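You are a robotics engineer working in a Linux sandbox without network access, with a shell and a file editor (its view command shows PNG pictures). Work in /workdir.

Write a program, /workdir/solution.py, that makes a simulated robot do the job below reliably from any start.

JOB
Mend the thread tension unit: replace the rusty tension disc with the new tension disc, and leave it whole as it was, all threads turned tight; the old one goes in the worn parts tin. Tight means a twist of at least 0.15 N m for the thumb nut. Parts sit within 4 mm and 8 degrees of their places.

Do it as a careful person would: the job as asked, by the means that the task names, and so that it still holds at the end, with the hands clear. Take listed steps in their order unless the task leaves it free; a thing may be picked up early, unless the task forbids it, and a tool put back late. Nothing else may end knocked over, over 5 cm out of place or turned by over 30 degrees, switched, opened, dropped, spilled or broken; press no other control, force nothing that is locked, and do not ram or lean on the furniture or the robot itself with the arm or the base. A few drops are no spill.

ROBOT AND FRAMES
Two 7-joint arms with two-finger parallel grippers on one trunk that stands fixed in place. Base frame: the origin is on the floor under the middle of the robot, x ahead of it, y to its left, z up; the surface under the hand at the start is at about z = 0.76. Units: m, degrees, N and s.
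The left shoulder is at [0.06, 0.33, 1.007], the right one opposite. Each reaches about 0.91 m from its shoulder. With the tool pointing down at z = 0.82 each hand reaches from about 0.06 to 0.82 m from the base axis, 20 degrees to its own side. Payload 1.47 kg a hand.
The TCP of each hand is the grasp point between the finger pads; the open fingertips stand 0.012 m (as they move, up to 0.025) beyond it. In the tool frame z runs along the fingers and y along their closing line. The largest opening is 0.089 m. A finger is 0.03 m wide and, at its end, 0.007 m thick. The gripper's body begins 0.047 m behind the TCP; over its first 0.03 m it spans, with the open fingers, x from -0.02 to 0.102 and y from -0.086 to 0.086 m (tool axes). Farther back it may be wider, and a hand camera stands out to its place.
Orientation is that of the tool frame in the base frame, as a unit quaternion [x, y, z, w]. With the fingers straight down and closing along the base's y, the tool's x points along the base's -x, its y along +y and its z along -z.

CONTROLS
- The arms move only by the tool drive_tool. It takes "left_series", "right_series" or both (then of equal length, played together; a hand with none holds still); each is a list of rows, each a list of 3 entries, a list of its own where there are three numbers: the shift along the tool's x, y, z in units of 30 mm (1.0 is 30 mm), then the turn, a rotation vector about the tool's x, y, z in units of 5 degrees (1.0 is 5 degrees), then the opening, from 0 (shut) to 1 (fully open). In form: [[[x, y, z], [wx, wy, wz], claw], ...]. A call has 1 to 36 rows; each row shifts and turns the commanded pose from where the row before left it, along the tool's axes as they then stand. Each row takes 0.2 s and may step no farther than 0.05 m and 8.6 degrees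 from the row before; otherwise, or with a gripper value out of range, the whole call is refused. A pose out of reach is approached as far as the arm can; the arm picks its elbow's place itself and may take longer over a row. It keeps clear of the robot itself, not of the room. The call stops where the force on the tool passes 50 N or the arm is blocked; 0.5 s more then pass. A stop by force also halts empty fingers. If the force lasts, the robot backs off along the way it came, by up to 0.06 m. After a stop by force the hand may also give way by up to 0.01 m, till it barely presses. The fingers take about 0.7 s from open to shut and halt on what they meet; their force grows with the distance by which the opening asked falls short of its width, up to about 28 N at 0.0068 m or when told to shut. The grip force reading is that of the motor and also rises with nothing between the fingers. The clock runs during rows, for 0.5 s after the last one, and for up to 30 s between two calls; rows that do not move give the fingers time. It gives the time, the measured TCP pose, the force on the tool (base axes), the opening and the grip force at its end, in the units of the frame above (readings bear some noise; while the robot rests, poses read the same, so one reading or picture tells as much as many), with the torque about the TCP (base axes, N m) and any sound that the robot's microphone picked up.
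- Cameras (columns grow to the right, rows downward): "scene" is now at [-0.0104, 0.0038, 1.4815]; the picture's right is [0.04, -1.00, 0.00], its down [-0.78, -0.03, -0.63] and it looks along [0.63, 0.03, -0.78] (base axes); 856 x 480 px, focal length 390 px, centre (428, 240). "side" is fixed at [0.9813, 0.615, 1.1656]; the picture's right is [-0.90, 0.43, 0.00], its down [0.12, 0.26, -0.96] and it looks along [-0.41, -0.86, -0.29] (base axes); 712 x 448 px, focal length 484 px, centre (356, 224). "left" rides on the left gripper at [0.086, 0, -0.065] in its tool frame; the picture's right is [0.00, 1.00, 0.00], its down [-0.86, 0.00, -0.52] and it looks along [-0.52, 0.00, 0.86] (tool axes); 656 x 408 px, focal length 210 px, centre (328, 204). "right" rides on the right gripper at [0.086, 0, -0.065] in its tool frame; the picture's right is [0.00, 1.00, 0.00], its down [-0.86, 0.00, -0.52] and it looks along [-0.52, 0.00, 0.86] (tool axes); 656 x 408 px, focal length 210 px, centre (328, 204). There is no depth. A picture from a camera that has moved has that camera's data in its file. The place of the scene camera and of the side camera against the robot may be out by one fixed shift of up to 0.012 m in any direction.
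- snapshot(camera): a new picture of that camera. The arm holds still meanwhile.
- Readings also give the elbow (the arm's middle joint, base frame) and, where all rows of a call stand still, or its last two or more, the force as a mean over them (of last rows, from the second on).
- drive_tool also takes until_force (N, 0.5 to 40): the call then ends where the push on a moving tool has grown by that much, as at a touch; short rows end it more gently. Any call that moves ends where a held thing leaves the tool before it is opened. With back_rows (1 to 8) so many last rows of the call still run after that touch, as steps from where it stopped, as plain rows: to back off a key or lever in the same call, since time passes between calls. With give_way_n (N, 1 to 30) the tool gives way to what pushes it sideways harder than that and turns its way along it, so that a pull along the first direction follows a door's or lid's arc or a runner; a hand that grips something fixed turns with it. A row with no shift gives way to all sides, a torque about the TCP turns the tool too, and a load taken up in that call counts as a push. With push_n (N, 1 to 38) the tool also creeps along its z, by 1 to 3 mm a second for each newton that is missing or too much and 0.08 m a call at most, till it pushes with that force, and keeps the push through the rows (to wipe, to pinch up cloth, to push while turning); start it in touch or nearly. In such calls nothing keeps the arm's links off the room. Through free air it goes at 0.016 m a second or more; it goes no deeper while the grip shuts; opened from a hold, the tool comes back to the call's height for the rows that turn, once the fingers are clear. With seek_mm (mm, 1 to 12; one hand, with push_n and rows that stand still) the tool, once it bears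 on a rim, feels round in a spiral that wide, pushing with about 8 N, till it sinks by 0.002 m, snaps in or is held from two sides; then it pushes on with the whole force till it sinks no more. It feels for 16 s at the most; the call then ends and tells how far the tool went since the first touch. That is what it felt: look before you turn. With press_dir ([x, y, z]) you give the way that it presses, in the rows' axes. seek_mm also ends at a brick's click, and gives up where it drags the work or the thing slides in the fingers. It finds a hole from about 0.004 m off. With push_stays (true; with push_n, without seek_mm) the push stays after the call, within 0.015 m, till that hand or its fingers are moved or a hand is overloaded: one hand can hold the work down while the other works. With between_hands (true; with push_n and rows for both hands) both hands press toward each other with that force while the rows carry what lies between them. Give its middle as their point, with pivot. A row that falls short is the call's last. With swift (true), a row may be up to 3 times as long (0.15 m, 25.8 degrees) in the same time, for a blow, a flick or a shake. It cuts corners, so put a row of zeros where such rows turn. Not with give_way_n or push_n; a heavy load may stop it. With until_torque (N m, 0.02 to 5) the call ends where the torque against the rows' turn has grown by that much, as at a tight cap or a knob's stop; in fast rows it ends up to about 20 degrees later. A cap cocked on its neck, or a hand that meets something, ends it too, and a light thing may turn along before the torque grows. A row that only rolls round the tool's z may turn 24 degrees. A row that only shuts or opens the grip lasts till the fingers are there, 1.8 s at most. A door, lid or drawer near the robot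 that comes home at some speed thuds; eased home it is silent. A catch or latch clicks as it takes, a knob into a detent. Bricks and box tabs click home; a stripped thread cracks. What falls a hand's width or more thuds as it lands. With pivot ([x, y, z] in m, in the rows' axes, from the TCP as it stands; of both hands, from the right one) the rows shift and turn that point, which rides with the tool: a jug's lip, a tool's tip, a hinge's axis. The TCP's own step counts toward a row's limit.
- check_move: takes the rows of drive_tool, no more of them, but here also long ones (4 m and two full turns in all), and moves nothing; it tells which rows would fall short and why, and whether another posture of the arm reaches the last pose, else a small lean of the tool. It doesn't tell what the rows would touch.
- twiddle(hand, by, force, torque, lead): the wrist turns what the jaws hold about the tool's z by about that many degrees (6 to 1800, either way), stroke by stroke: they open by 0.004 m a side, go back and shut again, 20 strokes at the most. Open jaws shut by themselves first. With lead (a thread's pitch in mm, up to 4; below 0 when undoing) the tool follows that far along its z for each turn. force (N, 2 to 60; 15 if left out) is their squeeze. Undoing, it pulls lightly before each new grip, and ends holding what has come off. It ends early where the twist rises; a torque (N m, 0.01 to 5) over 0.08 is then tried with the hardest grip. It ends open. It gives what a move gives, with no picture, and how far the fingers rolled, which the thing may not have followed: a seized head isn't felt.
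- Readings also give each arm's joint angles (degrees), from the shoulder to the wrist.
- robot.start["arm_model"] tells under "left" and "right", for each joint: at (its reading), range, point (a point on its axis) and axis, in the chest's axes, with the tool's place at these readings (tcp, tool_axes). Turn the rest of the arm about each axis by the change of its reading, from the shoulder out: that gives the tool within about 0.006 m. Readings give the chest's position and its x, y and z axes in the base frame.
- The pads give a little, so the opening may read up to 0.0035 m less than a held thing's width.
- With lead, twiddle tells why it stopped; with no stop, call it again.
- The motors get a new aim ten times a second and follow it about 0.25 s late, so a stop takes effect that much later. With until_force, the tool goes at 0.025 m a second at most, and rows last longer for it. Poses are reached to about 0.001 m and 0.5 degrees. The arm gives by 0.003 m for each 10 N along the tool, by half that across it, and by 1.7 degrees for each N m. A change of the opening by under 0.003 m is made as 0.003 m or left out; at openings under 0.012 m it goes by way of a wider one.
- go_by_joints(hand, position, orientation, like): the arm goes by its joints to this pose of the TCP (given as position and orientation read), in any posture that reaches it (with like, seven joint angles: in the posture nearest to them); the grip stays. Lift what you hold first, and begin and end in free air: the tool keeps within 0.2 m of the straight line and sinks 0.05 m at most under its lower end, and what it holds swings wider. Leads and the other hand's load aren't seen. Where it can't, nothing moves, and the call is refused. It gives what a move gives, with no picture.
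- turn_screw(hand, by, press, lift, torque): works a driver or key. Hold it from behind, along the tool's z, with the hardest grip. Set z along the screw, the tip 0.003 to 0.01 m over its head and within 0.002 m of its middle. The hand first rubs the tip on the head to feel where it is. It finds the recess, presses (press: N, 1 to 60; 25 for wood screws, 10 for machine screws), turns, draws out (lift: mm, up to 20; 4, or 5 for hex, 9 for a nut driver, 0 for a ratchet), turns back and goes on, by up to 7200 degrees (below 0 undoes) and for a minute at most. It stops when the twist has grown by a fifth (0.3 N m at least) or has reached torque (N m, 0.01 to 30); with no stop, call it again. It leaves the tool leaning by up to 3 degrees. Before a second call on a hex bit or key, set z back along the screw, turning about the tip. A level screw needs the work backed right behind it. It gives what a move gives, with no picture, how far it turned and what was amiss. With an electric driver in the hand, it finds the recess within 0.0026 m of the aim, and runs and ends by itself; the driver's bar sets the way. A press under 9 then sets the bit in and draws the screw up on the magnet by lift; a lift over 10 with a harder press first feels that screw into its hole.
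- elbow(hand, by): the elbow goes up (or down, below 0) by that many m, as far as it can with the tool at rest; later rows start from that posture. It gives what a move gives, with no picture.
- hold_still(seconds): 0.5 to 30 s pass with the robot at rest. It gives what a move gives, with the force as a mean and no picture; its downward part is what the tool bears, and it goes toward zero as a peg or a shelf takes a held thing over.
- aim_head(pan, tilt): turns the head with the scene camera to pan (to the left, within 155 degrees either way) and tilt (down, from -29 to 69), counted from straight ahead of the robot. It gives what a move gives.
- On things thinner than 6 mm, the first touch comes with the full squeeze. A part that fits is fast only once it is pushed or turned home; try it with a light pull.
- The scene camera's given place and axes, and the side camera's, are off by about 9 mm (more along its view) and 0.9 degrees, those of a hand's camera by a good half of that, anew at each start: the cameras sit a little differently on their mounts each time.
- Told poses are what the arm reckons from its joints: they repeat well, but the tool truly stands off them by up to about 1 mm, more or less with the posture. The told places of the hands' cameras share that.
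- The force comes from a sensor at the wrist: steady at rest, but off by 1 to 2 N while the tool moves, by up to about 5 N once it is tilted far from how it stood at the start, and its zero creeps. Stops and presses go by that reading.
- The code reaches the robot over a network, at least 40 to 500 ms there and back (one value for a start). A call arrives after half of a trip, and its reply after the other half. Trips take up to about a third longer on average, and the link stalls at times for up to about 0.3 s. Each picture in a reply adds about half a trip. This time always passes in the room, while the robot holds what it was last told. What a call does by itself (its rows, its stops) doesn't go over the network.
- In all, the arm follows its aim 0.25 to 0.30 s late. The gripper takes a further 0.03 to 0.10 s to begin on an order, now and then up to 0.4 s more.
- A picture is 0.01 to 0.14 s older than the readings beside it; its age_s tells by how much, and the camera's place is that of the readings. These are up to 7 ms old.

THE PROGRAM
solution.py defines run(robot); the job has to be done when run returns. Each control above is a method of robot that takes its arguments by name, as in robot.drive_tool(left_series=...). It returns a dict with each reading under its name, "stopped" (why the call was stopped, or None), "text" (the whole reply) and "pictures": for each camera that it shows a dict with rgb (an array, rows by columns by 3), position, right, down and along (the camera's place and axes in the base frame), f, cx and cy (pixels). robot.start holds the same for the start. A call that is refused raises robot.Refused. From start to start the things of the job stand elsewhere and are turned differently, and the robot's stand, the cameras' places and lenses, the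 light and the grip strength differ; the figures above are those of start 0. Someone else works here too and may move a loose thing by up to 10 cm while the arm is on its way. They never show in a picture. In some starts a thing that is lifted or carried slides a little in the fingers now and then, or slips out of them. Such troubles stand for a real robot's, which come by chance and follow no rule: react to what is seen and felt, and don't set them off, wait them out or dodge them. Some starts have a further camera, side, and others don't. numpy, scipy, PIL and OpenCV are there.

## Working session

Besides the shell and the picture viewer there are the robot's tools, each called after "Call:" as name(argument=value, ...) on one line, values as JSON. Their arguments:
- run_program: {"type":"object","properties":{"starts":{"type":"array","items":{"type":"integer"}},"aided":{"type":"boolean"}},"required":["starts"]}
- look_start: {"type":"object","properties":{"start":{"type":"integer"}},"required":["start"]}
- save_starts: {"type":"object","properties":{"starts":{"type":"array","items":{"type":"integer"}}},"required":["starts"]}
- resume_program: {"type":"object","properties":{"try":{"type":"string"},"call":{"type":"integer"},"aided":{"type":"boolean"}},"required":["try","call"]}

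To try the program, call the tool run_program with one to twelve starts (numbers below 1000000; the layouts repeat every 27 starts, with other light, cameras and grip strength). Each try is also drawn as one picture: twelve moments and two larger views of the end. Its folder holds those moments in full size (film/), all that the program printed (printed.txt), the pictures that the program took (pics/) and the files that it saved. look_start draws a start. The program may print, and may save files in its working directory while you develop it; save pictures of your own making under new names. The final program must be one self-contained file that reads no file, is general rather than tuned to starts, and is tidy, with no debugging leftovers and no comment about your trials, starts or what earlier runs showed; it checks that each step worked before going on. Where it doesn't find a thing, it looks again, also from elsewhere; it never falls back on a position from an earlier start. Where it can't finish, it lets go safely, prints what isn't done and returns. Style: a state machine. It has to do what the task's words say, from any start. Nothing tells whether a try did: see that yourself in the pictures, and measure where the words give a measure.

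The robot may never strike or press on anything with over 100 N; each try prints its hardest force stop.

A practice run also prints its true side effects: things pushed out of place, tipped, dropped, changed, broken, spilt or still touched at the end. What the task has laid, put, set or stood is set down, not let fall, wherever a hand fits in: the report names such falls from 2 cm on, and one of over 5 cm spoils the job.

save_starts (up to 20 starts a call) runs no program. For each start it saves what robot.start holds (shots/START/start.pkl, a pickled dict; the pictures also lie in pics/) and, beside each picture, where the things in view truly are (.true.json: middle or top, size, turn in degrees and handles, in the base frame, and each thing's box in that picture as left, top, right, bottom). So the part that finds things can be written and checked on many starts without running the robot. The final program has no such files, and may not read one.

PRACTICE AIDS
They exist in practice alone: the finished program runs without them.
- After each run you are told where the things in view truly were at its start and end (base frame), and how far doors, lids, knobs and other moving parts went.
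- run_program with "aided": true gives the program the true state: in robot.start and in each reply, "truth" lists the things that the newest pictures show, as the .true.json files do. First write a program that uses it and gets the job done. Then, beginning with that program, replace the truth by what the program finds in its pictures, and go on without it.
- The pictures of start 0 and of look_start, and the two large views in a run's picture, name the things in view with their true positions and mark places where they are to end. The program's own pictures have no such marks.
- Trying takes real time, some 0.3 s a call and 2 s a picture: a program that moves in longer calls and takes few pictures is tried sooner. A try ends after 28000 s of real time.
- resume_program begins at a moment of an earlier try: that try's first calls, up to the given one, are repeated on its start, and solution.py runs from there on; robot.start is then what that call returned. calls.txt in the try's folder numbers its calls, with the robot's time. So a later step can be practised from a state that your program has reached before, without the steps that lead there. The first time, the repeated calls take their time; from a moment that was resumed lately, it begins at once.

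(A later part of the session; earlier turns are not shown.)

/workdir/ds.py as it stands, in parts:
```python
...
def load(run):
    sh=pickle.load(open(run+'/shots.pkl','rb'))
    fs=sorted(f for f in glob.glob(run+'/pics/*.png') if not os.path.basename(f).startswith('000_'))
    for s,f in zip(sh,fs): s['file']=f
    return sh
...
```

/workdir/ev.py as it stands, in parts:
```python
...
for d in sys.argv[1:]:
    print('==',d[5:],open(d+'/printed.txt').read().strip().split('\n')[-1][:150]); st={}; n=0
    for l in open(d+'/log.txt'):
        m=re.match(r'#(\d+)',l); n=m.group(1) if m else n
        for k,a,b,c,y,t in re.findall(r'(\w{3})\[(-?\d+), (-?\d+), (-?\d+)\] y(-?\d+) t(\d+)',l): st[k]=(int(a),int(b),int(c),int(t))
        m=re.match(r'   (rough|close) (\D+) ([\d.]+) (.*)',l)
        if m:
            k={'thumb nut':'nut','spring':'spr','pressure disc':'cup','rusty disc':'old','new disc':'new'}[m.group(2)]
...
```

```bash
cd /workdir && cat src/arm.py src/dev.py src/toss_test.py src/drop_test.py
```

```text
# ---------------------------------------------------------------- arm

def tool_rotation(yaw, pitch=0.0):
    """Fingers down; at yaw 0 the camera is on the robot's side; pitch leans them away from it."""
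    return (Rotation.from_euler('z', yaw, degrees=True) * Rotation.from_quat([0, 1, 0, 0])
            * Rotation.from_euler('y', -pitch, degrees=True))


def tip_length(width):
    """How far the fingertips stand beyond the TCP at this opening."""
    return np.sqrt(0.055 ** 2 - ((width - 0.018) / 2) ** 2) - 0.0297


def hand_outline(opening):
    """Points, in the tool frame, on the fingers, on the camera's housing and under the wrist."""
    sections = ((0.011, 0, 0.024), (0.011, 0.007, 0.024), (0.015, 0.015, 0.004), (0.015, 0.03, -0.02),
                (0.02, 0.042, -0.047))
    fingers = [[x, side * (opening / 2 + y), z] for half, y, z in sections
               for side in (1, -1) for x in (-half, 0, half)]
    housing = [[x, y, -0.047] for x in (0.05, 0.075, 0.102) for y in (-0.025, 0, 0.025)]
    wrist = [[-0.045, y, z] for y in (-0.04, 0, 0.04) for z in (-0.09, -0.13, -0.17, -0.21)]
    return np.array(fingers + housing + wrist)


def wrap(angle):
    return (angle + 180.0) % 360.0 - 180.0


class Arm:
    """Moves one hand to absolute poses by keeping track of its commanded pose."""

    def __init__(self, robot, side):
        self.robot, self.side = robot, side
        self.sign = 1 if side == 'left' else -1
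        start = robot.start
        self.shoulder = np.add(start['chest position'], start['arm_model'][side]['point'][0])
        self.reply = start
        self.opening = OPEN
        self.pos, self.rot = self.measured()
        self.yaw = 0.0
        picture = start['pictures'][side]
        self.seen_tcp = told_axes(picture) @ (self.pos - picture['position'])

    def reading(self, name):
        return self.reply[f'{self.side}_{name}']

    def measured(self):
        return np.array(self.reading('position')), Rotation.from_quat(self.reading('orientation'))

    @property
    def width(self):
        return self.reading('gripper_width')

    @property
    def force(self):
        return np.array(self.reading('ft_force'))

    @property
    def wrist(self):
        return self.reading('joint angles')[6]

    @property
    def pitch(self):
        return -np.degrees(np.arcsin(self.rot.apply([1, 0, 0])[2]))

    def tcp_in(self, picture):
        """Where the TCP was as this hand's camera took the picture."""
        return picture['position'] + self.seen_tcp @ told_axes(picture)

    def fingertips(self):
        """The two inner corners of each fingertip."""
        pos, rot = self.measured()
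        return np.array([[pos + rot.apply([x, side * self.width / 2, tip_length(self.width)])
                          for x in (-0.009, 0.009)] for side in (1, -1)])

    def bearing(self, point):
        return np.degrees(np.arctan2(point[1] - self.shoulder[1], point[0] - self.shoulder[0]))

    def wrist_at(self, point, yaw):
        """The last joint's angle to be expected at this place and yaw."""
        return self.wrist + self.sign * (yaw - self.yaw - self.bearing(point) + self.bearing(self.pos))

    def yaw_for(self, point, wrist):
        """The yaw at which the last joint stands at this angle."""
        return self.yaw + self.sign * (wrist - self.wrist_at(point, self.yaw))

    def reach_margin(self, point, axis=-UP):
        """How far inside its reach the arm is with the TCP at this point and the fingers along axis."""
        span = np.asarray(point) - 0.247 * axis - self.shoulder
        along = span @ axis
        stretch = np.hypot(along, np.linalg.norm(span - along * axis) - 0.076)
        return min(0.649 - stretch, stretch - 0.2)

    def row(self, shift=(0, 0, 0), turn=(0, 0, 0)):
        return [[float(s) / 0.03 for s in shift], [float(t) / 5 for t in turn],
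                float(np.clip(self.opening / OPEN, 0, 1))]

    def roll_rows(self, angle, step=23.9):
        """Rows that turn the hand about its own axis, anticlockwise as seen from behind it."""
        count = int(np.ceil(abs(angle) / step))
        return [self.row(turn=(0, 0, -angle / max(count, 1)))] * count

    def drive(self, rows, **options):
        """Plays rows; returns why they were stopped, or None."""
        for first in range(0, len(rows), 36):
            batch = rows[first:first + 36]
            self._take(self.robot.drive_tool(**{self.side + '_series': batch}, **options), batch, options)
            if self.reply['stopped']:
                return self.reply['stopped']
        return None

    def twist(self, angle, torque):
        """Turns what is between the fingers clockwise with the hardest grip; tells whether the
        torque was reached, and how far the fingers rolled."""
        reply = self.robot.twiddle(hand=self.side, by=angle, force=60, torque=torque, lead=1000 * THREAD_PITCH)
        self._take(reply, [], {})
        self.pos, self.rot = self.measured()
        self.opening = self.width
        return 'torque asked' in (reply['stopped'] or ''), abs(reply['fingers rolled'])

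    def raise_elbow(self):
        """Goes high over the table and takes the posture that leaves the shoulder most room to turn."""
        self.move(np.append(self.pos[:2], self.shoulder[2] + 0.07), pitch=0)
        ready = self.shoulder + [0.49, 0, 0.07]
        self.move(ready, self.yaw_for(ready, np.clip(self.wrist, -120, 120)), 0)
        with suppress(self.robot.Refused):
            self._take(self.robot.go_by_joints(hand=self.side, position=ready.tolist(),
                                               orientation=self.rot.as_quat().tolist(),
                                               like=[0, 13, 0, 100, 0, 70, self.wrist]), [], {})

    def _take(self, reply, rows, options):
        wrist, bearing = self.wrist, self.bearing(self.pos)
        self.reply = reply
        self._follow(rows, options)
        rough = self.yaw + self.sign * (self.wrist - wrist) + self.bearing(self.pos) - bearing
        closing = self.rot.apply([0, 1, 0])
        self.yaw = rough + wrap(np.degrees(np.arctan2(-closing[0], closing[1])) - rough)

    def _follow(self, rows, options):
        origin = self.pos
        for shift, turn, _ in rows:
            self.pos = self.pos + self.rot.apply(np.multiply(shift, 0.03))
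            self.rot = self.rot * Rotation.from_rotvec(np.multiply(turn, 5.0), degrees=True)
        pos, rot = self.measured()
        stopped = self.reply['stopped'] or ''
        line = self.pos - origin
        if "row's line" in stopped and np.linalg.norm(line) > 1e-4:
            self.pos = origin + line * ((pos - origin) @ line) / (line @ line)
        elif 'measured one' in stopped or 'push_n' in options:
            self.pos = pos - COMPLIANCE * self.force * (not stopped)
        free = np.linalg.norm(self.force) < 1.5
        if np.linalg.norm(pos - self.pos) > (0.002 if free else 0.008):
            self.pos = pos
        elif free:
            self.pos = self.pos + 0.15 * (pos - self.pos)
        error = (self.rot.inv() * rot).as_rotvec()
        gain = 1.0 if np.linalg.norm(error) > np.radians(1.5) or 'measured one' in stopped else 0.15 * free
        self.rot = self.rot * Rotation.from_rotvec(gain * error)

    def move(self, target, yaw=None, pitch=None, step=0.04, **options):
        """Goes straight to a pose; a long turn is partly made on the spot first."""
        target = np.asarray(target, float)
        yaw = self.yaw if yaw is None else yaw
        pitch = self.pitch if pitch is None else pitch
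        count = int(max(1, np.ceil(np.linalg.norm(target - self.pos) / step),
                        np.ceil(abs(pitch - self.pitch) / 5)))
        rows, rot, yaw0, pitch0 = [], self.rot, self.yaw, self.pitch
        spare = abs(yaw - yaw0) - (7.5 if abs(pitch - pitch0) < 2 else 6.0) * count
        if spare > 0 and abs(pitch0) < 2:
            spare *= np.sign(yaw - yaw0)
            rows = self.roll_rows(spare)
            rot, yaw0 = rot * Rotation.from_euler('z', -spare, degrees=True), yaw0 + spare
        elif spare > 0:
            count = int(np.ceil(abs(yaw - yaw0) / 6))
        for share in np.arange(1, count + 1) / count:
            goal = tool_rotation(yaw0 + share * (yaw - yaw0), pitch0 + share * (pitch - pitch0))
            rows.append(self.row(rot.inv().apply((target - self.pos) / count),
                                 (rot.inv() * goal).as_rotvec(degrees=True)))
            rot = goal
        return self.drive(rows, **options)

    def lift(self, height, step=0.02, **options):
        """Goes straight up or down to this height of the TCP."""
        count = int(max(1, np.ceil(abs(height - self.pos[2]) / step)))
        shift = self.rot.inv().apply([0, 0, (height - self.pos[2]) / count])
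        return self.drive([self.row(shift)] * count, **options)

    def feel_to(self, target, force=2.5):
        """Creeps toward the target till something bears the hand; gives the way that is left."""
        left = np.linalg.norm(target - self.pos)
        while left > 0.0015:
            count = int(np.ceil(left / 0.004))
            step = self.row(self.rot.inv().apply((target - self.pos) / count))
            stopped = self.drive([step] * count, until_force=force)
            before, left = left, np.linalg.norm(target - self.pos)
            if not stopped or 'force' not in stopped or before - left < 0.0015 or left < 0.0095:
                break
        return left

    def feel_down(self, height, force=2.5):
        return self.feel_to(np.append(self.pos[:2], height), force)

    def set_opening(self, opening):
        self.opening = opening
        self.drive([self.row()])

    def rest(self, seconds):
        self.reply = self.robot.hold_still(seconds=seconds)


# ---- development wrapper (not part of the final program) ----
import pickle as _pickle
_SHORT={'thumb nut':'nut','tension spring':'spr','brass pressure disc':'cup','rusty tension disc':'old','new tension disc':'new','tension block':'blk','worn parts tin':'tin'}
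_LOG=open('log.txt','w')
np.set_printoptions(precision=4,suppress=True,legacy='1.25')
def log(*a):
    print(*a,file=_LOG); _LOG.flush()
class _Spy:
    def __init__(s,robot):
        s._r=robot; s.start=robot.start; s.Refused=robot.Refused; s.truth={}; s.full={}; s.shots=[]; s.last=robot.start; s.n=0; s.side='right'
        s._truth(robot.start)
    def _truth(s,r):
        out=[]
        for t in r.get('truth',[]):
            if t['name'] in _SHORT and 'centre' in t:
                k=_SHORT[t['name']]; v=(tuple(t['centre']),t['tilt']); s.full[k]=t
                if s.truth.get(k)!=v: out.append('%s%s y%d t%d'%(k,[int(round(x*1000)) for x in t['centre']],t['yaw'],t['tilt']))
                s.truth[k]=v
        return ' '.join(out)
    def __getattr__(s,name):
        f=getattr(s._r,name)
        def g(**kw):
            import sys
            fr=sys._getframe(1); chain=[]
            while fr and len(chain)<5 and fr.f_code.co_name not in('run','_run'): chain.append(fr.f_code.co_name); fr=fr.f_back
            s.n+=1
            r=f(**kw); tr=s._truth(r); tag='<'.join(chain)
            if name=='snapshot':
                p=r['pictures'][kw['camera']]
                s.shots.append(dict(tag=tag,n=s.n,camera=kw['camera'],cam={k:v for k,v in p.items() if k!='rgb'},truth=dict(s.full),seen=[_SHORT.get(t['name']) for t in r.get('truth',[])],last={k:v for k,v in s.last.items() if k not in('pictures','truth','text')}))
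                _pickle.dump(s.shots,open('shots.pkl','wb'))
                log('#%d snap %d'%(s.n,len(s.shots)-1),kw['camera'],tag,tr)
            elif 'time_s' in r:
                s.last=r
                k='left' if 'left_series' in kw and 'right_series' not in kw else 'right' if 'right_series' in kw else kw.get('hand',s.side); s.side=k
                extra=[x.replace('stopped in row','STOP').replace('the force on the tool changed by as much as was asked','force').split('; the commanded')[0][:170] for x in r['text'].split('\n') if not x.startswith(('time_s','left_','right_','chest','head','left joints','right joints'))]
                R=Rotation.from_quat(r[k+'_orientation']); z=R.apply([0,0,1]); x=R.apply([-1,0,0])
                log('#%d %.0fs'%(s.n,r['time_s']),tag,k[0],[round(v*1000,1) for v in r[k+'_position']],'ln%.1f,%.1f yw%.0f j%.0f'%(np.degrees(z[0]),np.degrees(z[1]),np.degrees(np.arctan2(x[1],x[0])),r[k+'_joint angles'][6]),'F%s'%r[k+'_ft_force'],'Tz%.2f'%r[k+'_wrist_torque'][2],'w%.1f/%.0f'%(r[k+'_gripper_width']*1000,r[k+'_gripper_force']),' '.join(extra),tr)
            return r
        return g
_run=run
def run(robot):
    import traceback
    try: _run(_Spy(robot))
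    except Exception:
        log(traceback.format_exc()); raise

MOST_SETBACKS=40
_put=Job.put_aside; _disc=Job.discard; _search=Job.search; _rng=None; _count={}; _lies={}
def _toss(self,orig):
    global _rng
    if _rng is None: _rng=np.random.default_rng(int(abs(sum(self.robot.start['right_position']))*1e4)+TOSS_SEED)
    part=self.held
    if self.tilt or _count.get(part,0)>=TOSSES.get(part.name,0): return orig(self)
    _count[part]=_count.get(part,0)+1
    for _ in range(200):
        a=_rng.uniform(0,2*np.pi); p=self.stud+_rng.uniform(0.06,0.1)*np.array([np.cos(a),np.sin(a),0])
        if self.map.at(self.map.berth,p)>0.1 and spacing(p,self.arm.shoulder)<0.68 and all(spacing(p,q)>0.05 for _,q in self.loose_parts(part)): break
    pitch=_rng.uniform(-68,-40) if part in(SPRING,NUT) else _rng.uniform(-80,-60)
    g=self.best_grip(part,p+0.025*UP,[pitch])
    self.hover(Grip(g.point,g.yaw,0)); self.go(self.arm.pos,pitch=pitch)
    self.arm.feel_down(self.level+(0.03 if part is NUT else 0.045),2)
    log('   TOSS',part.name)
    self.arm.set_opening(part.diameter+0.01)
    raise Setback('tossed')
def _lie(self):
    r=_search(self); part=self.wanted
    if part in(CUP,NUT,OLD) and not self.discarded and _lies.get(part,0)<LIES and self.axis[2]==1 and _rng.random()<0.7:
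        _lies[part]=_lies.get(part,0)+1; self.axis=-UP; self.grip=self.plan_grasp(); log('   LIE'); return State.GRASP
    return r
Job.put_aside=lambda s:_toss(s,_put)
Job.discard=lambda s:_toss(s,_disc)
Job.search=_lie
_pick=Job.pick
Job.pick=lambda s: (s.withdraw(),State.DONE)[1] if s.discarded and STOP_EARLY else _pick(s)
TOSS_SEED=0; LIES=1; STOP_EARLY=True
TOSSES={'spring':1,'pressure disc':1,'rusty disc':1,'thumb nut':1}

MOST_SETBACKS=40
DROP_P=0.13
_drive=Arm.drive
_rng=None
def _dropping(self,rows,**o):
    global _rng
    if _rng is None: _rng=np.random.default_rng(int(abs(sum(self.robot.start['right_position']))*1e4)+DROP_SEED)
    shift=np.linalg.norm(np.sum([r[0] for r in rows],axis=0))*0.03 if rows else 0
    turn=abs(np.sum([r[1][2] for r in rows]))*5 if rows else 0
    held=self.reading('gripper_force')>10 and 0.012<self.width<0.043 and self.opening<0.01
    name=[p for p in (NEW,CUP,SPRING,NUT) if abs(p.diameter-self.width)<0.003]
    if held and name and 'push_n' not in o and (shift>0.02 or turn>30 and self.pos[2]>0.868) and len(rows)<=36 and _rng.random()<DROP_P*DROP_W.get(name[0].name,1):
        k=_rng.integers(len(rows)); claw=(self.width+0.003)/OPEN
        rows=[[r[0],r[1],claw if i>=k else r[2]] for i,r in enumerate((rows+[self.row()]*2)[:k+2])]
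        log('   INJECT',name[0].name,k)
        _drive(self,rows,**o); _drive(self,[self.row()]*4)
        return 'the held thing left the tool'
    return _drive(self,rows,**o)
Arm.drive=_dropping
DROP_SEED=1
DROP_W={'spring':1.5,'new disc':0.8}
```

```bash
cd /workdir && sed -n 1,400p src/job.py
```

```text
# ---------------------------------------------------------------- job

class State(Enum):
    SURVEY = auto()
    MEASURE = auto()
    CHOOSE = auto()
    UNSCREW = auto()
    TAKE_OFF = auto()
    PUT_ASIDE = auto()
    DISCARD = auto()
    PICK = auto()
    PROBE = auto()
    SEARCH = auto()
    GRASP = auto()
    FIT = auto()
    SCREW_DOWN = auto()
    TIGHTEN = auto()
    INSPECT = auto()
    RECOVER = auto()
    DONE = auto()


class Setback(Exception):
    """A step has failed, but the job can go on."""


class GiveUp(Exception):
    """The job can't be finished."""


class Job:
    """The state machine: each state is the method of its name and returns the next state."""

    def __init__(self, robot):
        self.robot = robot
        self.arms = [Arm(robot, side) for side in ('left', 'right')]
        self.arm = self.map = self.overview = self.nut_top = None
        self.mount = np.zeros(6)
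        self.level = TABLE
        self.boxes = {}
        self.places = {}
        self.stack = [OLD, CUP, SPRING, NUT]
        self.held = self.wanted = None
        self.top_rise = 0.0
        self.axis = UP
        self.grip = None
        self.tilt = self.grip_pitch = 0.0
        self.fit_tries = 0
        self.discarded = self.tight = False

    def work(self):
        state, setbacks = State.SURVEY, 0
        while state is not State.DONE:
            try:
                state = getattr(self, state.name.lower())()
            except (Setback, self.robot.Refused) as setback:
                setbacks += 1
                if setbacks > MOST_SETBACKS:
                    raise GiveUp(str(setback)) from setback
                print(f'{state.name}: {setback}')
                state = State.RECOVER

    @property
    def due(self):
        """The part, off the stud, that has to go to its place next."""
        if self.discarded:
            return [*MENDED, None][len(self.stack)]
        return None if self.stack else OLD

    # ------------------------------------------------------------ states

    def survey(self):
        """Finds the things roughly, and chooses the arm that reaches them best."""
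        self.park(self.arms)
        for view in self.head_views():
            block, score = find_box(view, BLOCK, np.array([0.6, 0.0, self.level]), 0.4)
            if score > 0.6:
                break
        else:
            raise GiveUp('the tension unit is nowhere to be seen')
        self.overview = (view, block)
        self.boxes = {BLOCK: block}
        tin, score = find_box(view, TIN, block[:3], 0.45)
        if score > 0.4:
            self.boxes[TIN] = tin
        discs = part_candidates(view, NEW, block[:3] + NEW.height / 2 * UP, 0.35)
        self.places = {NEW: centre for score, centre in discs[:1] if score > 0.5}

        def strain(arm):
            margins = [arm.reach_margin(self.above(point))
                       for point in [*self.boxes.values(), *self.places.values()]]
            lacking = np.maximum(0.02 - np.array(margins), 0)
            return 9 * lacking[0] + lacking.sum() - 0.01 * margins[0]

        self.arm = min(self.arms, key=strain)
        return State.MEASURE

    def measure(self):
        """Calibrates the hand camera on the unit, feels the unit's height and maps the table."""
        arm, (overview, rough) = self.arm, self.overview
        back = unit((arm.shoulder - self.stud) * [1, 1, 0])
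        arm.opening = 0.05
        arm.raise_elbow()
        self.go(self.above(self.stud + 0.06 * back, 0.22), arm.yaw_for(self.stud, EASY_WRIST), 0)
        views = [self.look()]
        poses = [self.see_box(views[0], BLOCK, self.stud, least=0.3)]
        for wrist in (EASY_WRIST, -25, 60, 145):
            if poses[-1] is None:
                raise Setback('the tension unit is not where it was seen')
            self.go(self.above(poses[0], 0.13), arm.yaw_for(poses[0], wrist), 0)
            views.append(self.look())
            poses.append(self.see_box(views[-1], BLOCK, self.stud, least=0.25))
        if poses[-1] is None:
            raise Setback('the tension unit is not where it was seen')
        self.boxes[BLOCK], mount = calibrate(views, poses, self.level)
        if min(box_score(view, BLOCK, self.boxes[BLOCK]) for view in views[1:]) < 0.5:
            raise Setback('the views of the tension unit do not agree')
        self.nut_top = self.feel_top()
        self.level = self.nut_top - NUT.seat - NUT.height
        self.boxes[BLOCK], self.mount = calibrate(views, poses, self.level)
        shift = self.stud - rough[:3]
        overview.eye = overview.eye + shift
        self.map = TableMap(overview, self.stud)
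        self.places = {part: centre + shift for part, centre in self.places.items()}
        if TIN in self.boxes:
            self.boxes[TIN][:3] += shift
        return State.CHOOSE

    def choose(self):
        """Decides on the next step from what is on the stud and in the hand."""
        self.lift_clear()
        if abs(self.arm.reading('joint angles')[0]) > 165:
            self.arm.raise_elbow()
            self.check_grip()
        if self.held:
            if self.held is self.due is OLD and not self.tilt:
                return State.DISCARD
            return State.FIT if self.held is self.due and self.fit_tries else State.PUT_ASIDE
        if self.due:
            self.wanted = self.due
            return State.PICK
        if not self.discarded:
            return State.UNSCREW if self.stack[-1] is NUT else State.TAKE_OFF
        return State.INSPECT if self.tight else State.SCREW_DOWN

    def unscrew(self):
        self.tight = False
        self.reach_nut(-STROKE / 2)
        for _ in range(14):
            self.regrip_nut(-STROKE / 2)
            self.arm.drive(self.arm.roll_rows(STROKE))
            self.top_rise = min(self.top_rise + THREAD_PITCH * STROKE / 360, THREAD_LENGTH)
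            if self.top_rise > 0.7 * THREAD_LENGTH and self.comes_away():
                self.take(self.stack.pop())
                self.lift_clear()
                return State.CHOOSE
        raise Setback('the thumb nut does not come off')

    def take_off(self):
        """Lifts the topmost part off the stud."""
        arm, part = self.arm, self.stack[-1]
        arm.opening = part.diameter + 0.012
        self.hover_over_stud(EASY_WRIST)
        self.descend(self.above(self.stud, self.grip_height(part, part.seat + self.top_rise)))
        arm.set_opening(part.squeeze)
        self.take(self.stack.pop())
        if part is CUP and self.stack == [OLD]:
            self.shed_old_disc()
        self.lift_clear()
        return State.CHOOSE

    def put_aside(self):
        """Stands the held part on a bare spot of the table; one that was lying is tipped upright."""
        part = self.held
        pitch = max(self.grip_pitch - max(self.tilt - 12, 0), LOWEST_PITCH)
        for _ in range(6):
            spot = self.free_spot()
            grip = self.best_grip(part, spot + part.clearance * UP, [pitch])
            self.hover(Grip(grip.point, grip.yaw, 0) if self.tilt else grip)
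            view = self.look()
            pixels = view.project(level_grid(spot, 0.03, 0.002).reshape(-1, 3))
            if view.share(view.sample(view.colour('table'), pixels), pixels) > 0.9:
                break
            self.map.block_off(spot, 0.02)
        else:
            raise Setback('there is no bare spot on the table')
        if self.tilt:
            self.go(self.arm.pos, pitch=pitch)
        if self.set_down(grip.point) > 0.006 and not self.tilt:
            self.map.block_off(spot, 0.02)
            raise Setback(f'something is under the {part.name}')
        self.places[part] = spot + part.height / 2 * UP
        self.held = None
        self.let_go(part)
        self.wanted = part
        return State.SEARCH if self.tilt else State.CHOOSE

    def discard(self):
        """Sets the rusty disc down in the tin."""
        arm = self.arm
        for _ in range(4):
            tin = self.boxes.pop(TIN) if TIN in self.boxes else self.search_box(TIN, self.stud)
            tips = self.above(tin, TIN.floor + OLD.clearance)
            grip = self.best_grip(OLD, tips, yaws=np.degrees(tin[3]) + np.array([80, 90, 100, 260, 270, 280]))
            self.hover(grip)
            seen = self.see_box(self.look(), TIN, tin)
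            self.boxes[TIN] = self.search_box(TIN, tin) if seen is None else seen
            if seen is not None and spacing(seen, tin) < 0.02 and abs(np.sin(seen[3] - tin[3])) < 0.3:
                break
        else:
            raise Setback('the tin does not stay in its place')
        if self.set_down(grip.point + (seen - tin)[:3] * [1, 1, 0]) > 0.012:
            raise Setback('the rusty disc does not get down into the tin')
        self.held, self.wanted = None, OLD
        self.let_go(OLD, 0.007)
        self.discarded = self.sees_old_disc_in_tin(self.look())
        self.places[OLD] = seen[:3]
        return State.CHOOSE if self.discarded else State.SEARCH

    def pick(self):
        """Goes over the wanted part and makes sure that it stands where it is known to be."""
        part = self.wanted
        if part not in self.places:
            return State.SEARCH
        place = self.places[part]
        self.arm.opening = part.diameter + FINGER_GAP
        self.grip = self.best_grip(part, place + (part.clearance - part.height / 2) * UP, sidesteps=(0, 0.006, -0.006))
        self.hover(self.grip)
        view = self.look()
        found = [fit_part(view, part, centre) for _, centre in part_candidates(view, part, place, 0.02)[:2]]
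        centre, score = max(found, key=lambda each: each[1], default=(place, 0))
        log('   pick', part.name, centre, score)
        if score < (0.55 if spacing(centre, place) < 0.002 else 0.68):
            return State.SEARCH
        self.grip.point += centre - place
        self.places[part], self.axis = centre, UP
        return State.GRASP

    def probe(self):
        """Feels whether the wanted part is on the stud, and how far above its seat."""
        part = self.wanted
        self.hover_over_stud(self.arm.wrist)
        rise = self.feel_top() - self.level - part.seat - part.height
        log('   rise', part.name, rise)
        if rise < -0.2 * part.height:
            return State.SEARCH
        self.stack.append(part)
        self.top_rise = rise if rise > 0.002 else 0.0
        perched = rise > (0.8 * THREAD_LENGTH if part is NUT else 0.002)
        return State.TAKE_OFF if perched else State.CHOOSE

    def search(self):
        """Looks for the wanted part from several places, and makes out how it stands or lies."""
        part = self.wanted
        self.arm.opening = OPEN
        ruled_out = []
        for station in self.stations(self.places.pop(part, self.stud)):
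            views = self.views_from(station, 0.19)
            if part is OLD and any(self.sees_old_disc_in_tin(view) for view in views):
                self.discarded = True
                return State.CHOOSE
            for _ in range(3):
                score, rough, _ = locate_part(views, part, self.floor(station, 0.2, 0.002, ruled_out))
                log('   rough', part.name, score, rough)
                if score < 0.45:
                    break
                close = self.views_from(self.open_spot(rough), CARRY)
                score, centre, axis = locate_part(close, part, self.floor(rough, 0.025, 0.001, ruled_out))
                log('   close', part.name, score, centre, axis)
                if score > 0.6:
                    self.places[part], self.axis = right_side_up(close, part, centre, axis, self.floor_under(centre))
                    self.grip = self.plan_grasp()
                    can_stay = self.axis[2] == 1 and spacing(centre, self.stud) > 0.08 and part is not self.due
                    return State.CHOOSE if can_stay else State.GRASP
                ruled_out.append(rough)
        raise GiveUp(f'the {part.name} is nowhere to be seen')

    def grasp(self):
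        """Takes the wanted part in the grip planned for it."""
        arm, part, grip = self.arm, self.wanted, self.grip
        arm.opening = part.diameter + FINGER_GAP
        if spacing(arm.pos, self.hover_point(grip)) > 0.025 or abs(arm.yaw - grip.yaw) > 5:
            self.hover(grip)
        self.go(grip.point + 0.035 * UP, grip.yaw, grip.pitch)
        self.descend(grip.point)
        arm.set_opening(part.squeeze)
        self.take(part, np.degrees(np.arccos(self.axis[2])))
        self.lift_clear()
        return State.CHOOSE

    def fit(self):
        """Lowers the held part over the stud onto its seat; gives the nut its first turn."""
        arm, part = self.arm, self.held
        seated = self.grip_height(part, part.seat + THREAD_LENGTH * (part is NUT))
        self.fit_tries -= 1
        view = self.hover_over_stud(150 * arm.sign if part is NUT else EASY_WRIST)
        offset = self.held_offset(view)
        self.go(self.above(self.stud - offset, self.grip_height(part, STUD_TOP + 0.007)))
        if not self.thread_on(self.level + seated):
            raise Setback(f'the {part.name} does not go over the stud')
        if part is NUT:
            arm.drive(arm.roll_rows(-290), push_n=4, pivot=arm.rot.inv().apply(offset).tolist())
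            self.check_grip()
            if self.comes_away():
                raise Setback('the thumb nut has not caught its thread')
            self.top_rise = self.rise_in_grip(NUT)
        self.stack.append(part)
        self.held = None
        self.let_go(part)
        return State.CHOOSE

    def screw_down(self):
        self.reach_nut(STROKE / 2)
        for _ in range(14):
            self.regrip_nut(STROKE / 2)
            step = 23.9 if self.top_rise > 0.002 else 12
            if 'torque' in (self.arm.drive(self.arm.roll_rows(-STROKE, step), until_torque=0.1) or ''):
                return State.TIGHTEN
            self.top_rise = max(self.top_rise - THREAD_PITCH * STROKE / 360, 0)
        raise Setback('the thumb nut does not come to its seat')

    def tighten(self):
        self.regrip_nut(0)
        for _ in range(6):
            reached, rolled = self.arm.twist(45, TWIST)
            if reached and rolled < 10:
                self.top_rise, self.tight = 0.0, True
                self.let_go(NUT)
                return State.CHOOSE
        raise Setback('the thumb nut does not get tight')

    def inspect(self):
        """Checks that the unit is as tall as it was, and clears away."""
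        self.hover_over_stud(self.arm.wrist)
        self.top_rise = self.feel_top() - self.nut_top
        if self.top_rise > 0.002:
            self.tight = False
            raise Setback('the thumb nut stands too high')
        self.withdraw()
        return State.DONE

    def recover(self):
        """Gets the hand clear, and goes after a part that may have left its place."""
        arm = self.arm
        if self.map is None:
            self.withdraw()
            return State.SURVEY
        arm.rest(0.5)
        if self.holds() and self.rise():
            return State.CHOOSE
        stuck = self.holds() and spacing(arm.pos, self.stud) < 0.015
        near_stud = spacing(arm.pos, self.stud) < 0.08
        part, self.held = self.held, None
        if stuck:
            self.stack.append(part)
            self.top_rise = self.rise_in_grip(part)
        elif not part and near_stud and self.stack:
            part = self.stack.pop()
        self.let_go(part)
        if stuck or not part:
            return State.CHOOSE
        self.wanted, self.places[part] = part, arm.pos
        return State.PROBE if near_stud else State.SEARCH

    # ------------------------------------------------------------ places

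    @property
    def stud(self):
        """The point of the table under the stud."""
        return self.boxes[BLOCK][:3]

    def above(self, point, height=CARRY):
        return np.array([point[0], point[1], self.level + height])

    @staticmethod
    def grip_height(part, underside=0.0):
        """The TCP's height over the table in an upright grip, with the part's underside this high."""
        return underside + part.clearance + tip_length(part.diameter)

    def rise_in_grip(self, part):
        """How far above its seat the hand holds the part."""
        return self.arm.measured()[0][2] - self.level - self.grip_height(part, part.seat)

    def plan_grasp(self):
        """The best grip on the wanted part; a lying one is held with its top to the camera's side."""
        part = self.wanted
        centre = self.places[part]
        if self.axis[2] == 1:
            return self.best_grip(part, centre + (part.clearance - part.height / 2) * UP, sidesteps=(0, 0.006, -0.006))
        tips = np.append(centre[:2], max(centre[2] - 0.005, self.floor_under(centre)[2] + 0.002))
        if self.axis[2] == -1:
            return self.best_grip(part, tips, [16])
        heading = np.degrees(np.arctan2(-self.axis[1], -self.axis[0]))
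        either_way = part not in (CUP, NUT) and self.axis[2] < 0.2
        return self.best_grip(part, tips, [8, 0, 16, -8, -16, -24], [heading, heading + 180][:1 + either_way],
                              (0.005, 0.01, 0, -0.005, -0.01))

    def best_grip(self, part, tips, pitches=LEANS, yaws=range(0, 360, 10), sidesteps=(0,)):
```

```bash
cd /workdir && sed -n 400,730p src/job.py
```

```text
    def best_grip(self, part, tips, pitches=LEANS, yaws=range(0, 360, 10), sidesteps=(0,)):
        """The grip that brings the fingertips to tips, or a sidestep along the pads from there, in
        easy reach and clearest of other things; the first pitch and sidestep are preferred."""
        arm, outline = self.arm, hand_outline(part.diameter + FINGER_GAP)
        rated = []
        for yaw, pitch, sidestep in product(yaws, pitches, sidesteps):
            wrist = np.clip(wrap(arm.wrist_at(tips, yaw)), -165, 165)
            yaw = arm.yaw_for(tips, wrist)
            rotation = tool_rotation(yaw, pitch)
            axis = rotation.apply(UP)
            point = (tips + 0.008 * np.hypot(*axis[:2]) * UP + 0.004 * axis * [1, 1, 0]
                     - tip_length(part.diameter) * axis + tool_rotation(yaw).apply([sidestep, 0, 0]))
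            grip = Grip(point, yaw, pitch)
            reach = min(arm.reach_margin(place, axis) for place in (point, self.hover_point(grip)))
            facing = np.cos(np.radians(yaw - arm.bearing(tips)))
            rated.append((5000 * max(0.012 - reach, 0) + self.crowding(point + rotation.apply(outline), part)
                          + abs(pitch - pitches[0]) + 1000 * abs(sidestep - sidesteps[0]) + 2 * max(abs(wrist) - 140, 0)
                          + (200 * max(facing + 0.2, 0) if pitch < min(LEANS) else 20 * max(-facing, 0))
                          + 0.02 * abs(yaw - arm.yaw), grip))
        return min(rated, key=lambda each: each[0])[1]

    def crowding(self, hand, part):
        """A cost for how close these points of the hand come to things other than the part."""
        height = hand[:, 2] - self.level
        depths = [np.minimum(0.03 - spacing(hand, self.stud), 0.09 - height)]
        for box, pose in self.boxes.items():
            gap = box_gap(box, pose, hand)
            depths.append(np.minimum(0.005 - (np.abs(gap) if box.hollow else gap), box.rim[1] + 0.001 - height))
        for other, place in self.loose_parts(part):
            depths.append(np.minimum(other.diameter / 2 + 0.006 - spacing(hand, place), 0.025 - height))
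        near_stud = np.maximum(0.05 - spacing(hand, self.stud), 0)[height < 0.09]
        near_things = np.maximum(0.015 - self.map.at(self.map.room, hand), 0)[height < 0.04]
        near_tall = np.maximum(0.04 - self.map.at(self.map.berth, hand), 0)
        return (5000 * np.maximum(depths, 0).sum() + 100 * (near_stud.sum() + near_things.sum())
                + 30 * near_tall.sum())

    def hover_point(self, grip):
        """Where the hand stands at the height of travel, drawn back from a grip along its fingers."""
        axis = tool_rotation(grip.yaw, max(grip.pitch, min(LEANS))).apply(UP)
        return grip.point + axis * (self.level + CARRY - grip.point[2]) / axis[2]

    def loose_parts(self, but):
        """The parts that stand about, with their places."""
        return [(part, place) for part, place in self.places.items() if part not in self.stack and part is not but]

    def floor_under(self, points):
        """The points of the table, of the block's top or of the tin's floor under these."""
        height = self.level + sum(box.floor * (box_gap(box, pose, points) < 0) for box, pose in self.boxes.items())
        return points * [1, 1, 0] + np.multiply.outer(height, UP)

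    def floor(self, around, radius, step, ruled_out):
        """A grid of the points round a place on which the wanted part may rest."""
        grid = level_grid(around, radius, step).reshape(-1, 3)
        free = (self.map.at(self.map.margin, grid) > 0) & (spacing(grid, self.stud) > 0.018)
        for place in ruled_out + [place for _, place in self.loose_parts(self.wanted)]:
            free &= spacing(grid, place) > 0.015
        return self.floor_under(grid[free])

    def free_spot(self):
        """A point of the table near the unit, in easy reach, with room all round it."""
        grid = self.map.grid
        lacking = [0.06 - self.map.room, 0.08 - self.map.margin, 0.1 - spacing(grid, self.stud),
                   spacing(grid, self.arm.shoulder) - 0.66, (BERTH - self.map.berth) / 2]
        lacking += [0.075 - spacing(grid, place) for _, place in self.loose_parts(self.held)]
        cost = spacing(grid, self.stud) + 5 * np.maximum(lacking, 0).sum(axis=0)
        return grid.reshape(-1, 3)[cost.argmin()]

    def open_spot(self, *ends):
        """The place nearest the way between the ends at which the hand can turn all round."""
        grid = self.map.grid
        reach = spacing(grid, self.arm.shoulder)
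        spots = np.vstack([self.stud, grid[(self.map.berth > BERTH) & (reach > 0.3) & (reach < 0.68)]])
        return spots[sum(spacing(spots, end) for end in ends).argmin()]

    # ------------------------------------------------------------ looking

    def look(self):
        side = self.arm.side
        return View(self.robot.snapshot(camera=side)['pictures'][side], self.mount, self.arm.fingertips())

    def head_views(self):
        for pan, tilt in ((0, 50), (20, 45), (-20, 45), (0, 62)):
            self.robot.aim_head(pan=pan, tilt=tilt)
            yield View(self.robot.snapshot(camera='scene')['pictures']['scene'])

    def stations(self, point):
        """Places from which to look for something: near the point first, then all round it."""
        shifts = [(0, 0), *(0.22 * SECTORS.T)]
        return [self.open_spot(point[:2] + shift) for shift in shifts]

    def views_from(self, spot, height):
        """Three pictures of what is round a spot, from all sides."""
        views = []
        for wrist in np.array([120, 0, -120]) * (1 if self.arm.wrist > 0 else -1):
            self.travel(self.above(spot, height), self.arm.yaw_for(spot, wrist))
            views.append(self.look())
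        return views

    def see_box(self, view, box, around, radius=0.14, least=0.45):
        pose, score = find_box(view, box, self.above(around, 0), radius)
        log('   box', box.name, pose, score)
        return pose if score > least else None

    def search_box(self, box, around):
        for station in self.stations(around):
            score, pose = max((find_box(view, box, station, 0.35)[::-1] for view in self.views_from(station, 0.19)),
                              key=lambda each: each[0])
            if score > 0.45:
                return pose
        raise GiveUp(f'the {box.name} is nowhere to be seen')

    def sees_old_disc_in_tin(self, view):
        tin = self.see_box(view, TIN, self.boxes.get(TIN, self.arm.pos), least=0.35)
        if tin is None:
            return False
        floor = tin[:3] + (TIN.floor + OLD.height / 2) * UP
        return any(score > 0.4 and spacing(centre, floor) < 0.032
                   for score, centre in part_candidates(view, OLD, floor, 0.03))

    def held_offset(self, view):
        """How far the held part's middle stands off the hand's axis, along the pads."""
        part, along = self.held, self.arm.rot.apply([1, 0, 0])
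        middle = self.arm.tcp_in(view.picture) + (part.height / 2 - self.grip_height(part)) * UP
        shifts = np.linspace(-0.008, 0.008, 41)[:, None]
        scores = part_score(view, part, middle + shifts * along) - 25 * np.abs(shifts[:, 0])
        shift = fit_outlines(lambda trial: [(view, *part_outline(part, middle + trial * along, UP, view.eye))],
                             shifts[scores.argmax()], [0.001], (2, 1.5))
        log('   held', part.name, shift, scores.max())
        return shift * along

    # ------------------------------------------------------------ handling

    def holds(self):
        arm = self.arm
        return bool(self.held) and abs(arm.width - self.held.diameter) < 0.003 and arm.reading('gripper_force') > 6

    def take(self, part, tilt=0.0):
        """Notes that the fingers have shut on this part, which stood so many degrees off upright."""
        self.held, self.tilt, self.grip_pitch, self.top_rise = part, tilt, self.arm.pitch, 0.0
        self.fit_tries = 0 if tilt or abs(self.grip_pitch) > 2 else 2
        self.check_grip()

    def check_grip(self):
        if self.held and not self.holds():
            raise Setback(f'the {self.held.name} is not in the fingers')

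    def go(self, target, yaw=None, pitch=None):
        stopped = self.arm.move(target, yaw, pitch)
        self.check_grip()
        if stopped or np.linalg.norm(self.arm.measured()[0] - target) > 0.006:
            raise Setback(f'the hand did not get to its place ({stopped})')

    def descend(self, target):
        if self.arm.feel_to(target) > 0.003:
            raise Setback('something is in the way of the fingers')

    def rise(self):
        """Rises to the height at which the hand travels, unless the stud keeps hold of the part."""
        arm, start, height = self.arm, self.arm.pos[2], self.level + CARRY
        if start > height - 0.002:
            return True
        if not self.held or spacing(arm.pos, self.stud) > 0.015:
            return not arm.lift(height)
        stopped = arm.lift(height, 0.005, until_force=6)
        if stopped and self.holds():
            arm.feel_down(start)
        return not stopped

    def lift_clear(self):
        risen = self.rise()
        self.check_grip()
        if not risen:
            raise Setback('the hand is held back')
        if self.arm.pitch < min(LEANS) - 2:
            self.go(self.arm.pos, pitch=0)

    def travel(self, target, yaw, pitch=0):
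        """Goes to a pose over the things on the table; a long turn is made away from tall ones."""
        arm = self.arm
        self.lift_clear()
        way = np.linspace(arm.pos, target, 5)
        cramped = (self.map.at(self.map.berth, way) < BERTH) & (spacing(way, self.stud) > 0.01)
        if cramped.any() and abs(yaw - arm.yaw) > 30:
            spot = np.append(self.open_spot(arm.pos, target)[:2], way[:, 2].max())
            span = sorted(arm.yaw_for(spot, wrist) for wrist in (-160, 160))
            self.go(spot, np.clip(arm.yaw, *span), 0)
            self.go(spot, np.clip(yaw, *span), 0)
        self.go(target, yaw, pitch)

    def hover(self, grip):
        self.travel(self.hover_point(grip), grip.yaw, grip.pitch)

    def hover_over_stud(self, wrist):
        """Goes over the stud and measures its place anew; gives the last picture."""
        for _ in range(4):
            before = self.stud
            self.travel(self.above(before, CARRY + 0.002), self.arm.yaw_for(before, np.clip(wrist, -150, 150)))
            view = self.look()
            seen = self.see_box(view, BLOCK, before)
            self.boxes[BLOCK] = self.search_box(BLOCK, before) if seen is None else seen
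            if seen is not None and spacing(seen, before) < 0.008:
                return view
        raise Setback('the tension unit does not stay in its place')

    def set_down(self, grip):
        """Lowers the held part till it rests; gives how much higher than the grip point that is."""
        self.go(grip + 0.03 * UP)
        left = self.arm.feel_down(grip[2] - 0.008, 2)
        self.check_grip()
        return left - 0.008

    def let_go(self, part, gap=0.012):
        arm = self.arm
        arm.set_opening(max(arm.width, part.diameter if part else 0) + gap)
        self.lift_clear()

    def feel_top(self):
        """The height of the topmost part on the stud, felt with a fingertip on each side of the stud."""
        arm = self.arm
        arm.opening = PROBE_OPENING
        self.go(self.above(self.stud, CARRY + 0.006))
        arm.set_opening(PROBE_OPENING)
        tips = tip_length(PROBE_OPENING)
        if arm.feel_down(self.level + OLD.seat + tips - 0.005, 2) < 0.0015:
            raise Setback('the tension unit is not to be felt')
        top = arm.measured()[0][2] - tips
        arm.lift(self.level + CARRY)
        return top

    def shed_old_disc(self):
        """Holds the pressure disc just off its seat till the rusty disc no longer clings to it."""
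        arm = self.arm
        arm.lift(arm.pos[2] + 0.013, 0.005, until_force=6)
        for _ in range(20):
            self.check_grip()
            view = self.look()
            toward = unit((view.eye - self.stud) * [1, 1, 0])
            spokes = Rotation.from_euler('z', np.linspace(-35, 35, 9)[:, None], degrees=True).apply(toward)
            rim = self.above(self.stud, OLD.seat + 0.0075) + OLD.diameter / 2 * spokes
            if view.sample(view.colour(OLD.colour), view.project(rim)).mean() > 0.3:
                return
            arm.rest(1.5)
        arm.feel_down(self.level + self.grip_height(CUP, CUP.seat), 2)
        self.stack.append(CUP)
        self.held = None
        raise Setback('the rusty disc clings to the pressure disc')

    def thread_on(self, seated):
        """Feels the held part over the stud; tells whether it comes to rest at this height of the TCP."""
        arm = self.arm
        for _ in range(5):
            rests = arm.feel_down(seated - 0.007, 2) > 0.002
            self.check_grip()
            if arm.measured()[0][2] < seated + (0.0015 if self.held is NUT else 0.003):
                return rests
            arm.drive([arm.row()] * 3, push_n=4, seek_mm=4)
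            self.check_grip()
        return False

    def comes_away(self):
        """Pulls lightly at the nut, and tells whether it follows."""
        arm = self.arm
        height = arm.measured()[0][2]
        arm.lift(height + 0.0028)
        if arm.measured()[0][2] > height + 0.0013 and abs(arm.force[2]) < 3:
            return True
        arm.lift(height)
        return False

    def reach_nut(self, wrist):
        self.arm.opening = NUT.diameter + 0.012
        self.hover_over_stud(0.9 * self.arm.sign * wrist)
        self.descend(self.above(self.stud, self.grip_height(NUT, NUT.seat + self.top_rise)))

    def regrip_nut(self, wrist):
        """Opens, turns the hand back to this wrist angle and takes hold of the nut again."""
        arm = self.arm
        arm.opening = NUT.diameter + 0.012
        grip = self.above(self.stud, self.grip_height(NUT, NUT.seat + self.top_rise))
        arm.drive([arm.row(), arm.row(arm.rot.inv().apply(grip - arm.pos))]
                  + arm.roll_rows(wrist - arm.sign * arm.wrist))
        arm.set_opening(NUT.squeeze)
        if abs(arm.width - NUT.diameter) > 0.003:
            raise Setback('the thumb nut is not between the fingers')

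    def park(self, arms):
        for arm in arms:
            arm.move([0.36, arm.sign * 0.46, 1.08], arm.sign * 45, 0)

    def withdraw(self):
        arm = self.arm
        arm.lift(max(arm.pos[2], self.level + CARRY))
        arm.move(self.above(arm.pos + 0.12 * unit(arm.shoulder - arm.pos), 0.25), pitch=0)

    def abandon(self, reason):
        """Sets down what the hand holds, clears away and tells what is left to do."""
        if self.arm:
            with suppress(Setback, self.robot.Refused):
                if self.holds():
                    self.put_aside()
            with suppress(Setback, self.robot.Refused):
                if self.holds():
                    self.arm.feel_down(self.level, 2)
                self.held = None
                self.let_go(None)
                self.withdraw()
        fitted = self.stack == MENDED[:len(self.stack)]
        left = ['put the rusty disc in the tin'] * (not self.discarded)
        left += [f'fit the {part.name}' for part in MENDED[len(self.stack) if fitted else 0:]]
        left += ['tighten the thumb nut'] * (not self.tight)
        print(f'Stopped: {reason}. Not done: {", ".join(left) or "the last check"}.')


def run(robot):
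    job = Job(robot)
    try:
        job.work()
    except GiveUp as reason:
        job.abandon(reason)
    else:
        print('The tension unit is mended.')
```

```bash
cd /workdir && ls runs | tail -12 && python3 - <<'E'
s=open('ev.py').read()
s=s.replace("st={}; n=0","st={}; n=0\n    import pickle\n    try:\n        sh=pickle.load(open(d+'/shots.pkl','rb'))\n        for k,t in sh[min(3,len(sh)-1)]['truth'].items(): st[k]=tuple(int(round(x*1000)) for x in t['centre'])+(int(t['tilt']),)\n    except Exception as e: print(e)")
open('ev.py','w').write(s)
E
python3 ev.py runs/021*; cat vz.py ds.py
```

```text
019_start2
019_start26
019_start4
019_start6
019_start8
020_start0
021_start0
021_start1
021_start10
021_start4
021_start6
021_start8
== 021_start0 Stopped: the pressure disc is nowhere to be seen. Not done: put the rusty disc in the tin, fit the new disc, fit the pressure disc, fit the spring, fi
  55 TOSS thumb nut
  57 recover
  66 nut r0.61 e2 c0.63 [-1, -1, 0] tilt 18 true 34 z771 blk d64
  72 LIE
  92 nut r0.86 e1 c0.82 [0, 0, 1] tilt 2 true 0 z767 blk d109
  106 TOSS spring
  108 recover
  124 spr r0.82 e2 c0.78 [-2, 0, 1] tilt 87 true 90 z767 blk d109
  150 spr r0.82 e3 c0.78 [-1, 1, -1] tilt 2 true 180 z770 blk d138
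  170 TOSS pressure disc
  172 recover
  181 cup r0.00 
  187 cup r0.00 
  193 cup r0.00 
  199 cup r0.00 
  205 cup r0.00 
  211 cup r0.00 
  217 cup r0.00 
== 021_start1 Stopped: the thumb nut is nowhere to be seen. Not done: put the rusty disc in the tin, fit the new disc, fit the pressure disc, fit the spring, fit th
  57 TOSS thumb nut
  59 recover
  68 nut r0.61 e0 c0.55 [2, 1, 3] tilt 41 true 0 z767 blk d61
  74 nut r0.32 e141
  80 nut r0.28 e40
  86 nut r0.28 e217
  92 nut r0.30 e103
  98 nut r0.00 
  104 nut r0.38 e12
  110 nut r0.32 e363
== 021_start10 The tension unit is mended.
  56 TOSS thumb nut
  58 recover
  74 nut r0.60 e4 c0.62 [0, 0, -1] tilt 31 true 90 z773 blk d63
  85 recover
  104 TOSS spring
  106 recover
  115 spr r0.73 e1 c0.70 [0, 0, 1] tilt 89 true 90 z767 blk d121
  140 spr r0.83 e0 c0.86 [0, 0, -1] tilt 2 true 0 z770 blk d124
  161 TOSS pressure disc
  163 recover
  174 cup r0.78 e0 c0.70 [-1, 0, 0] tilt 15 true 0 z764 blk d70
  180 LIE
  202 cup r0.93 e1 c0.87 [0, 0, -1] tilt 16 true 0 z764 blk d127
  216 TOSS rusty disc
  218 recover
  227 old r0.86 e0 c0.85 [0, 0, 2] tilt 175 true 180 z764 blk d110
  233 LIE
  253 old r0.92 e0 c0.90 [0, 0, 2] tilt 175 true 180 z764 blk d174
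== 021_start4 The tension unit is mended.
  57 TOSS thumb nut
  59 recover
  70 nut r0.67 e5 c0.73 [-1, -2, 0] tilt 1 true 0 z767 blk d57
  76 LIE
  83 recover
  102 TOSS spring
  104 recover
  115 spr r0.79 e1 c0.65 [-2, -2, 0] tilt 89 true 90 z767 blk d70
  128 recover
  149 TOSS pressure disc
  151 recover
  160 cup r0.75 e3 c0.71 [0, -1, 0] tilt 12 true 0 z764 blk d74
  186 recover
== 021_start6 The tension unit is mended.
  55 TOSS thumb nut
  57 recover
  66 nut r0.84 e1 c0.83 [-1, 0, 1] tilt 9 true 0 z767 blk d83
  72 LIE
  92 nut r0.85 e2 c0.80 [-2, 1, -2] tilt 48 true 90 z773 blk d115
  103 recover
  111 nut r0.86 e1 c0.78 [-1, 1, -1] tilt 40 true 90 z773 blk d114
  136 nut r0.88 e6 c0.80 [-1, 0, 0] tilt 0 true 0 z767 blk d97
  150 TOSS spring
  152 recover
  168 spr r0.84 e0 c0.77 [0, 0, 1] tilt 98 true 90 z767 blk d94
  193 spr r0.81 e4 c0.77 [0, 0, 2] tilt 176 true 180 z770 blk d129
  210 TOSS pressure disc
  212 recover
  228 cup r0.92 e0 c0.86 [0, 1, -1] tilt 6 true 0 z764 blk d157
  234 LIE
  256 cup r0.92 e1 c0.85 [0, 1, -1] tilt 17 true 0 z764 blk d119
  270 TOSS rusty disc
  272 recover
  281 old r0.76 e1 c0.70 [-1, 1, 0] tilt 15 true 13 z768 blk d101
  287 LIE
  307 old r0.80 e1 c0.81 [-1, 0, 1] tilt 91 true 90 z780 blk d122
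  333 old r0.93 e0 c0.90 [-1, 1, 1] tilt 175 true 0 z764 blk d122
== 021_start8 IndexError: index 0 is out of bounds for axis 0 with size 0
  55 TOSS thumb nut
  57 recover
  66 nut r0.62 e1 c0.66 [1, 0, 4] tilt 44 true 0 z767 blk d65
  92 nut r0.91 e1 c0.86 [0, 1, 1] tilt 21 true 0 z767 blk d119
  106 TOSS spring
  108 recover
  117 spr r0.44 e764
  123 spr r0.51 e754 c0.36 [113, 159, 759] tilt 38 true 90 z7 blk d104
  129 spr r0.41 e764
  135 spr r0.42 e765
  141 spr r0.41 e764
  147 Traceback (most recent call last):
  147 IndexError: index 0 is out of bounds for axis 0 with size 0
import sys,time; sys.path.insert(0,'/workdir')
from ds import *
exec(open('/workdir/src/head.py').read()+open('/workdir/src/vision.py').read())
K={'nut':NUT,'cup':CUP,'old':OLD,'new':NEW,'spr':SPRING}
def draw(v,outs,c,r=70,sc=3,txt=''):
    uv=v.project(np.array(c)); o=np.round(uv).astype(int)
    im=cv2.resize(cv2.getRectSubPix(v.picture['rgb'],(2*r+1,2*r+1),(float(o[0]),float(o[1]))),None,fx=sc,fy=sc,interpolation=cv2.INTER_CUBIC)
    for P in outs:
        for p in (v.project(P)-o+r+0.5)*sc-0.5: cv2.circle(im,tuple(np.round(p*8).astype(int)),6,(0,255,0),-1,cv2.LINE_AA,3)
    cv2.putText(im,txt,(3,14),0,0.45,(255,255,0))
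    return im
def paint(v):
    o=np.zeros(v.shade.shape+(3,))
    for k,c in dict(blue=(0,80,255),red=(255,0,0),rust=(255,120,0),brass=(255,255,0),steel=(200,200,200),black=(0,130,0)).items(): o+=v.colour(k)[...,None]*c
    return np.clip(o,0,255).astype('u1')

def tip_length(width): return np.sqrt(0.055 ** 2 - ((width - 0.018) / 2) ** 2) - 0.0297
def tips(x):
    l=x['last']; side=x['camera']; w=l[side+'_gripper_width']
    R=Rotation.from_quat(l[side+'_orientation'])
    return np.array([R.apply([[xx,sg*w/2,tip_length(w)] for xx in(-0.009,0.009)])+l[side+'_position'] for sg in(1,-1)])

import pickle as _p,os
def mount_of(r):
    f=r+'/mount.pkl'
    if not os.path.exists(f):
        sh=[x for x in load(r) if 'look<measure' in x['tag']][-5:]
        vs=[View(pic(x),fingertips=tips(x)) for x in sh]; c=np.r_[sh[-1]['truth']['blk']['centre'][:2],TABLE]
        _p.dump(calibrate(vs,[find_box(v,BLOCK,c,0.1)[0] for v in vs],TABLE)[1],open(f,'wb'))
    return _p.load(open(f,'rb'))
def cview(r,x): return View(pic(x),mount_of(r),tips(x))
import pickle,glob,os,numpy as np,cv2
def load(run):
    sh=pickle.load(open(run+'/shots.pkl','rb'))
    fs=sorted(f for f in glob.glob(run+'/pics/*.png') if not os.path.basename(f).startswith('000_'))
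    for s,f in zip(sh,fs): s['file']=f
    return sh
def pic(s):
    c=dict(s['cam']); c['rgb']=cv2.imread(s['file'])[:,:,::-1].copy(); return c
def montage(ims,cols,out,scale=1):
    h=max(i.shape[0] for i in ims); w=max(i.shape[1] for i in ims)
    rows=(len(ims)+cols-1)//cols; M=np.zeros((rows*h,cols*w,3),'u1')
    for k,i in enumerate(ims):
        if i.ndim==2: i=np.dstack([i]*3)
        M[k//cols*h:k//cols*h+i.shape[0],k%cols*w:k%cols*w+i.shape[1]]=i
    if scale!=1: M=cv2.resize(M,None,fx=scale,fy=scale,interpolation=cv2.INTER_CUBIC if scale>1 else cv2.INTER_AREA)
    cv2.imwrite(out,M[:,:,::-1])
```

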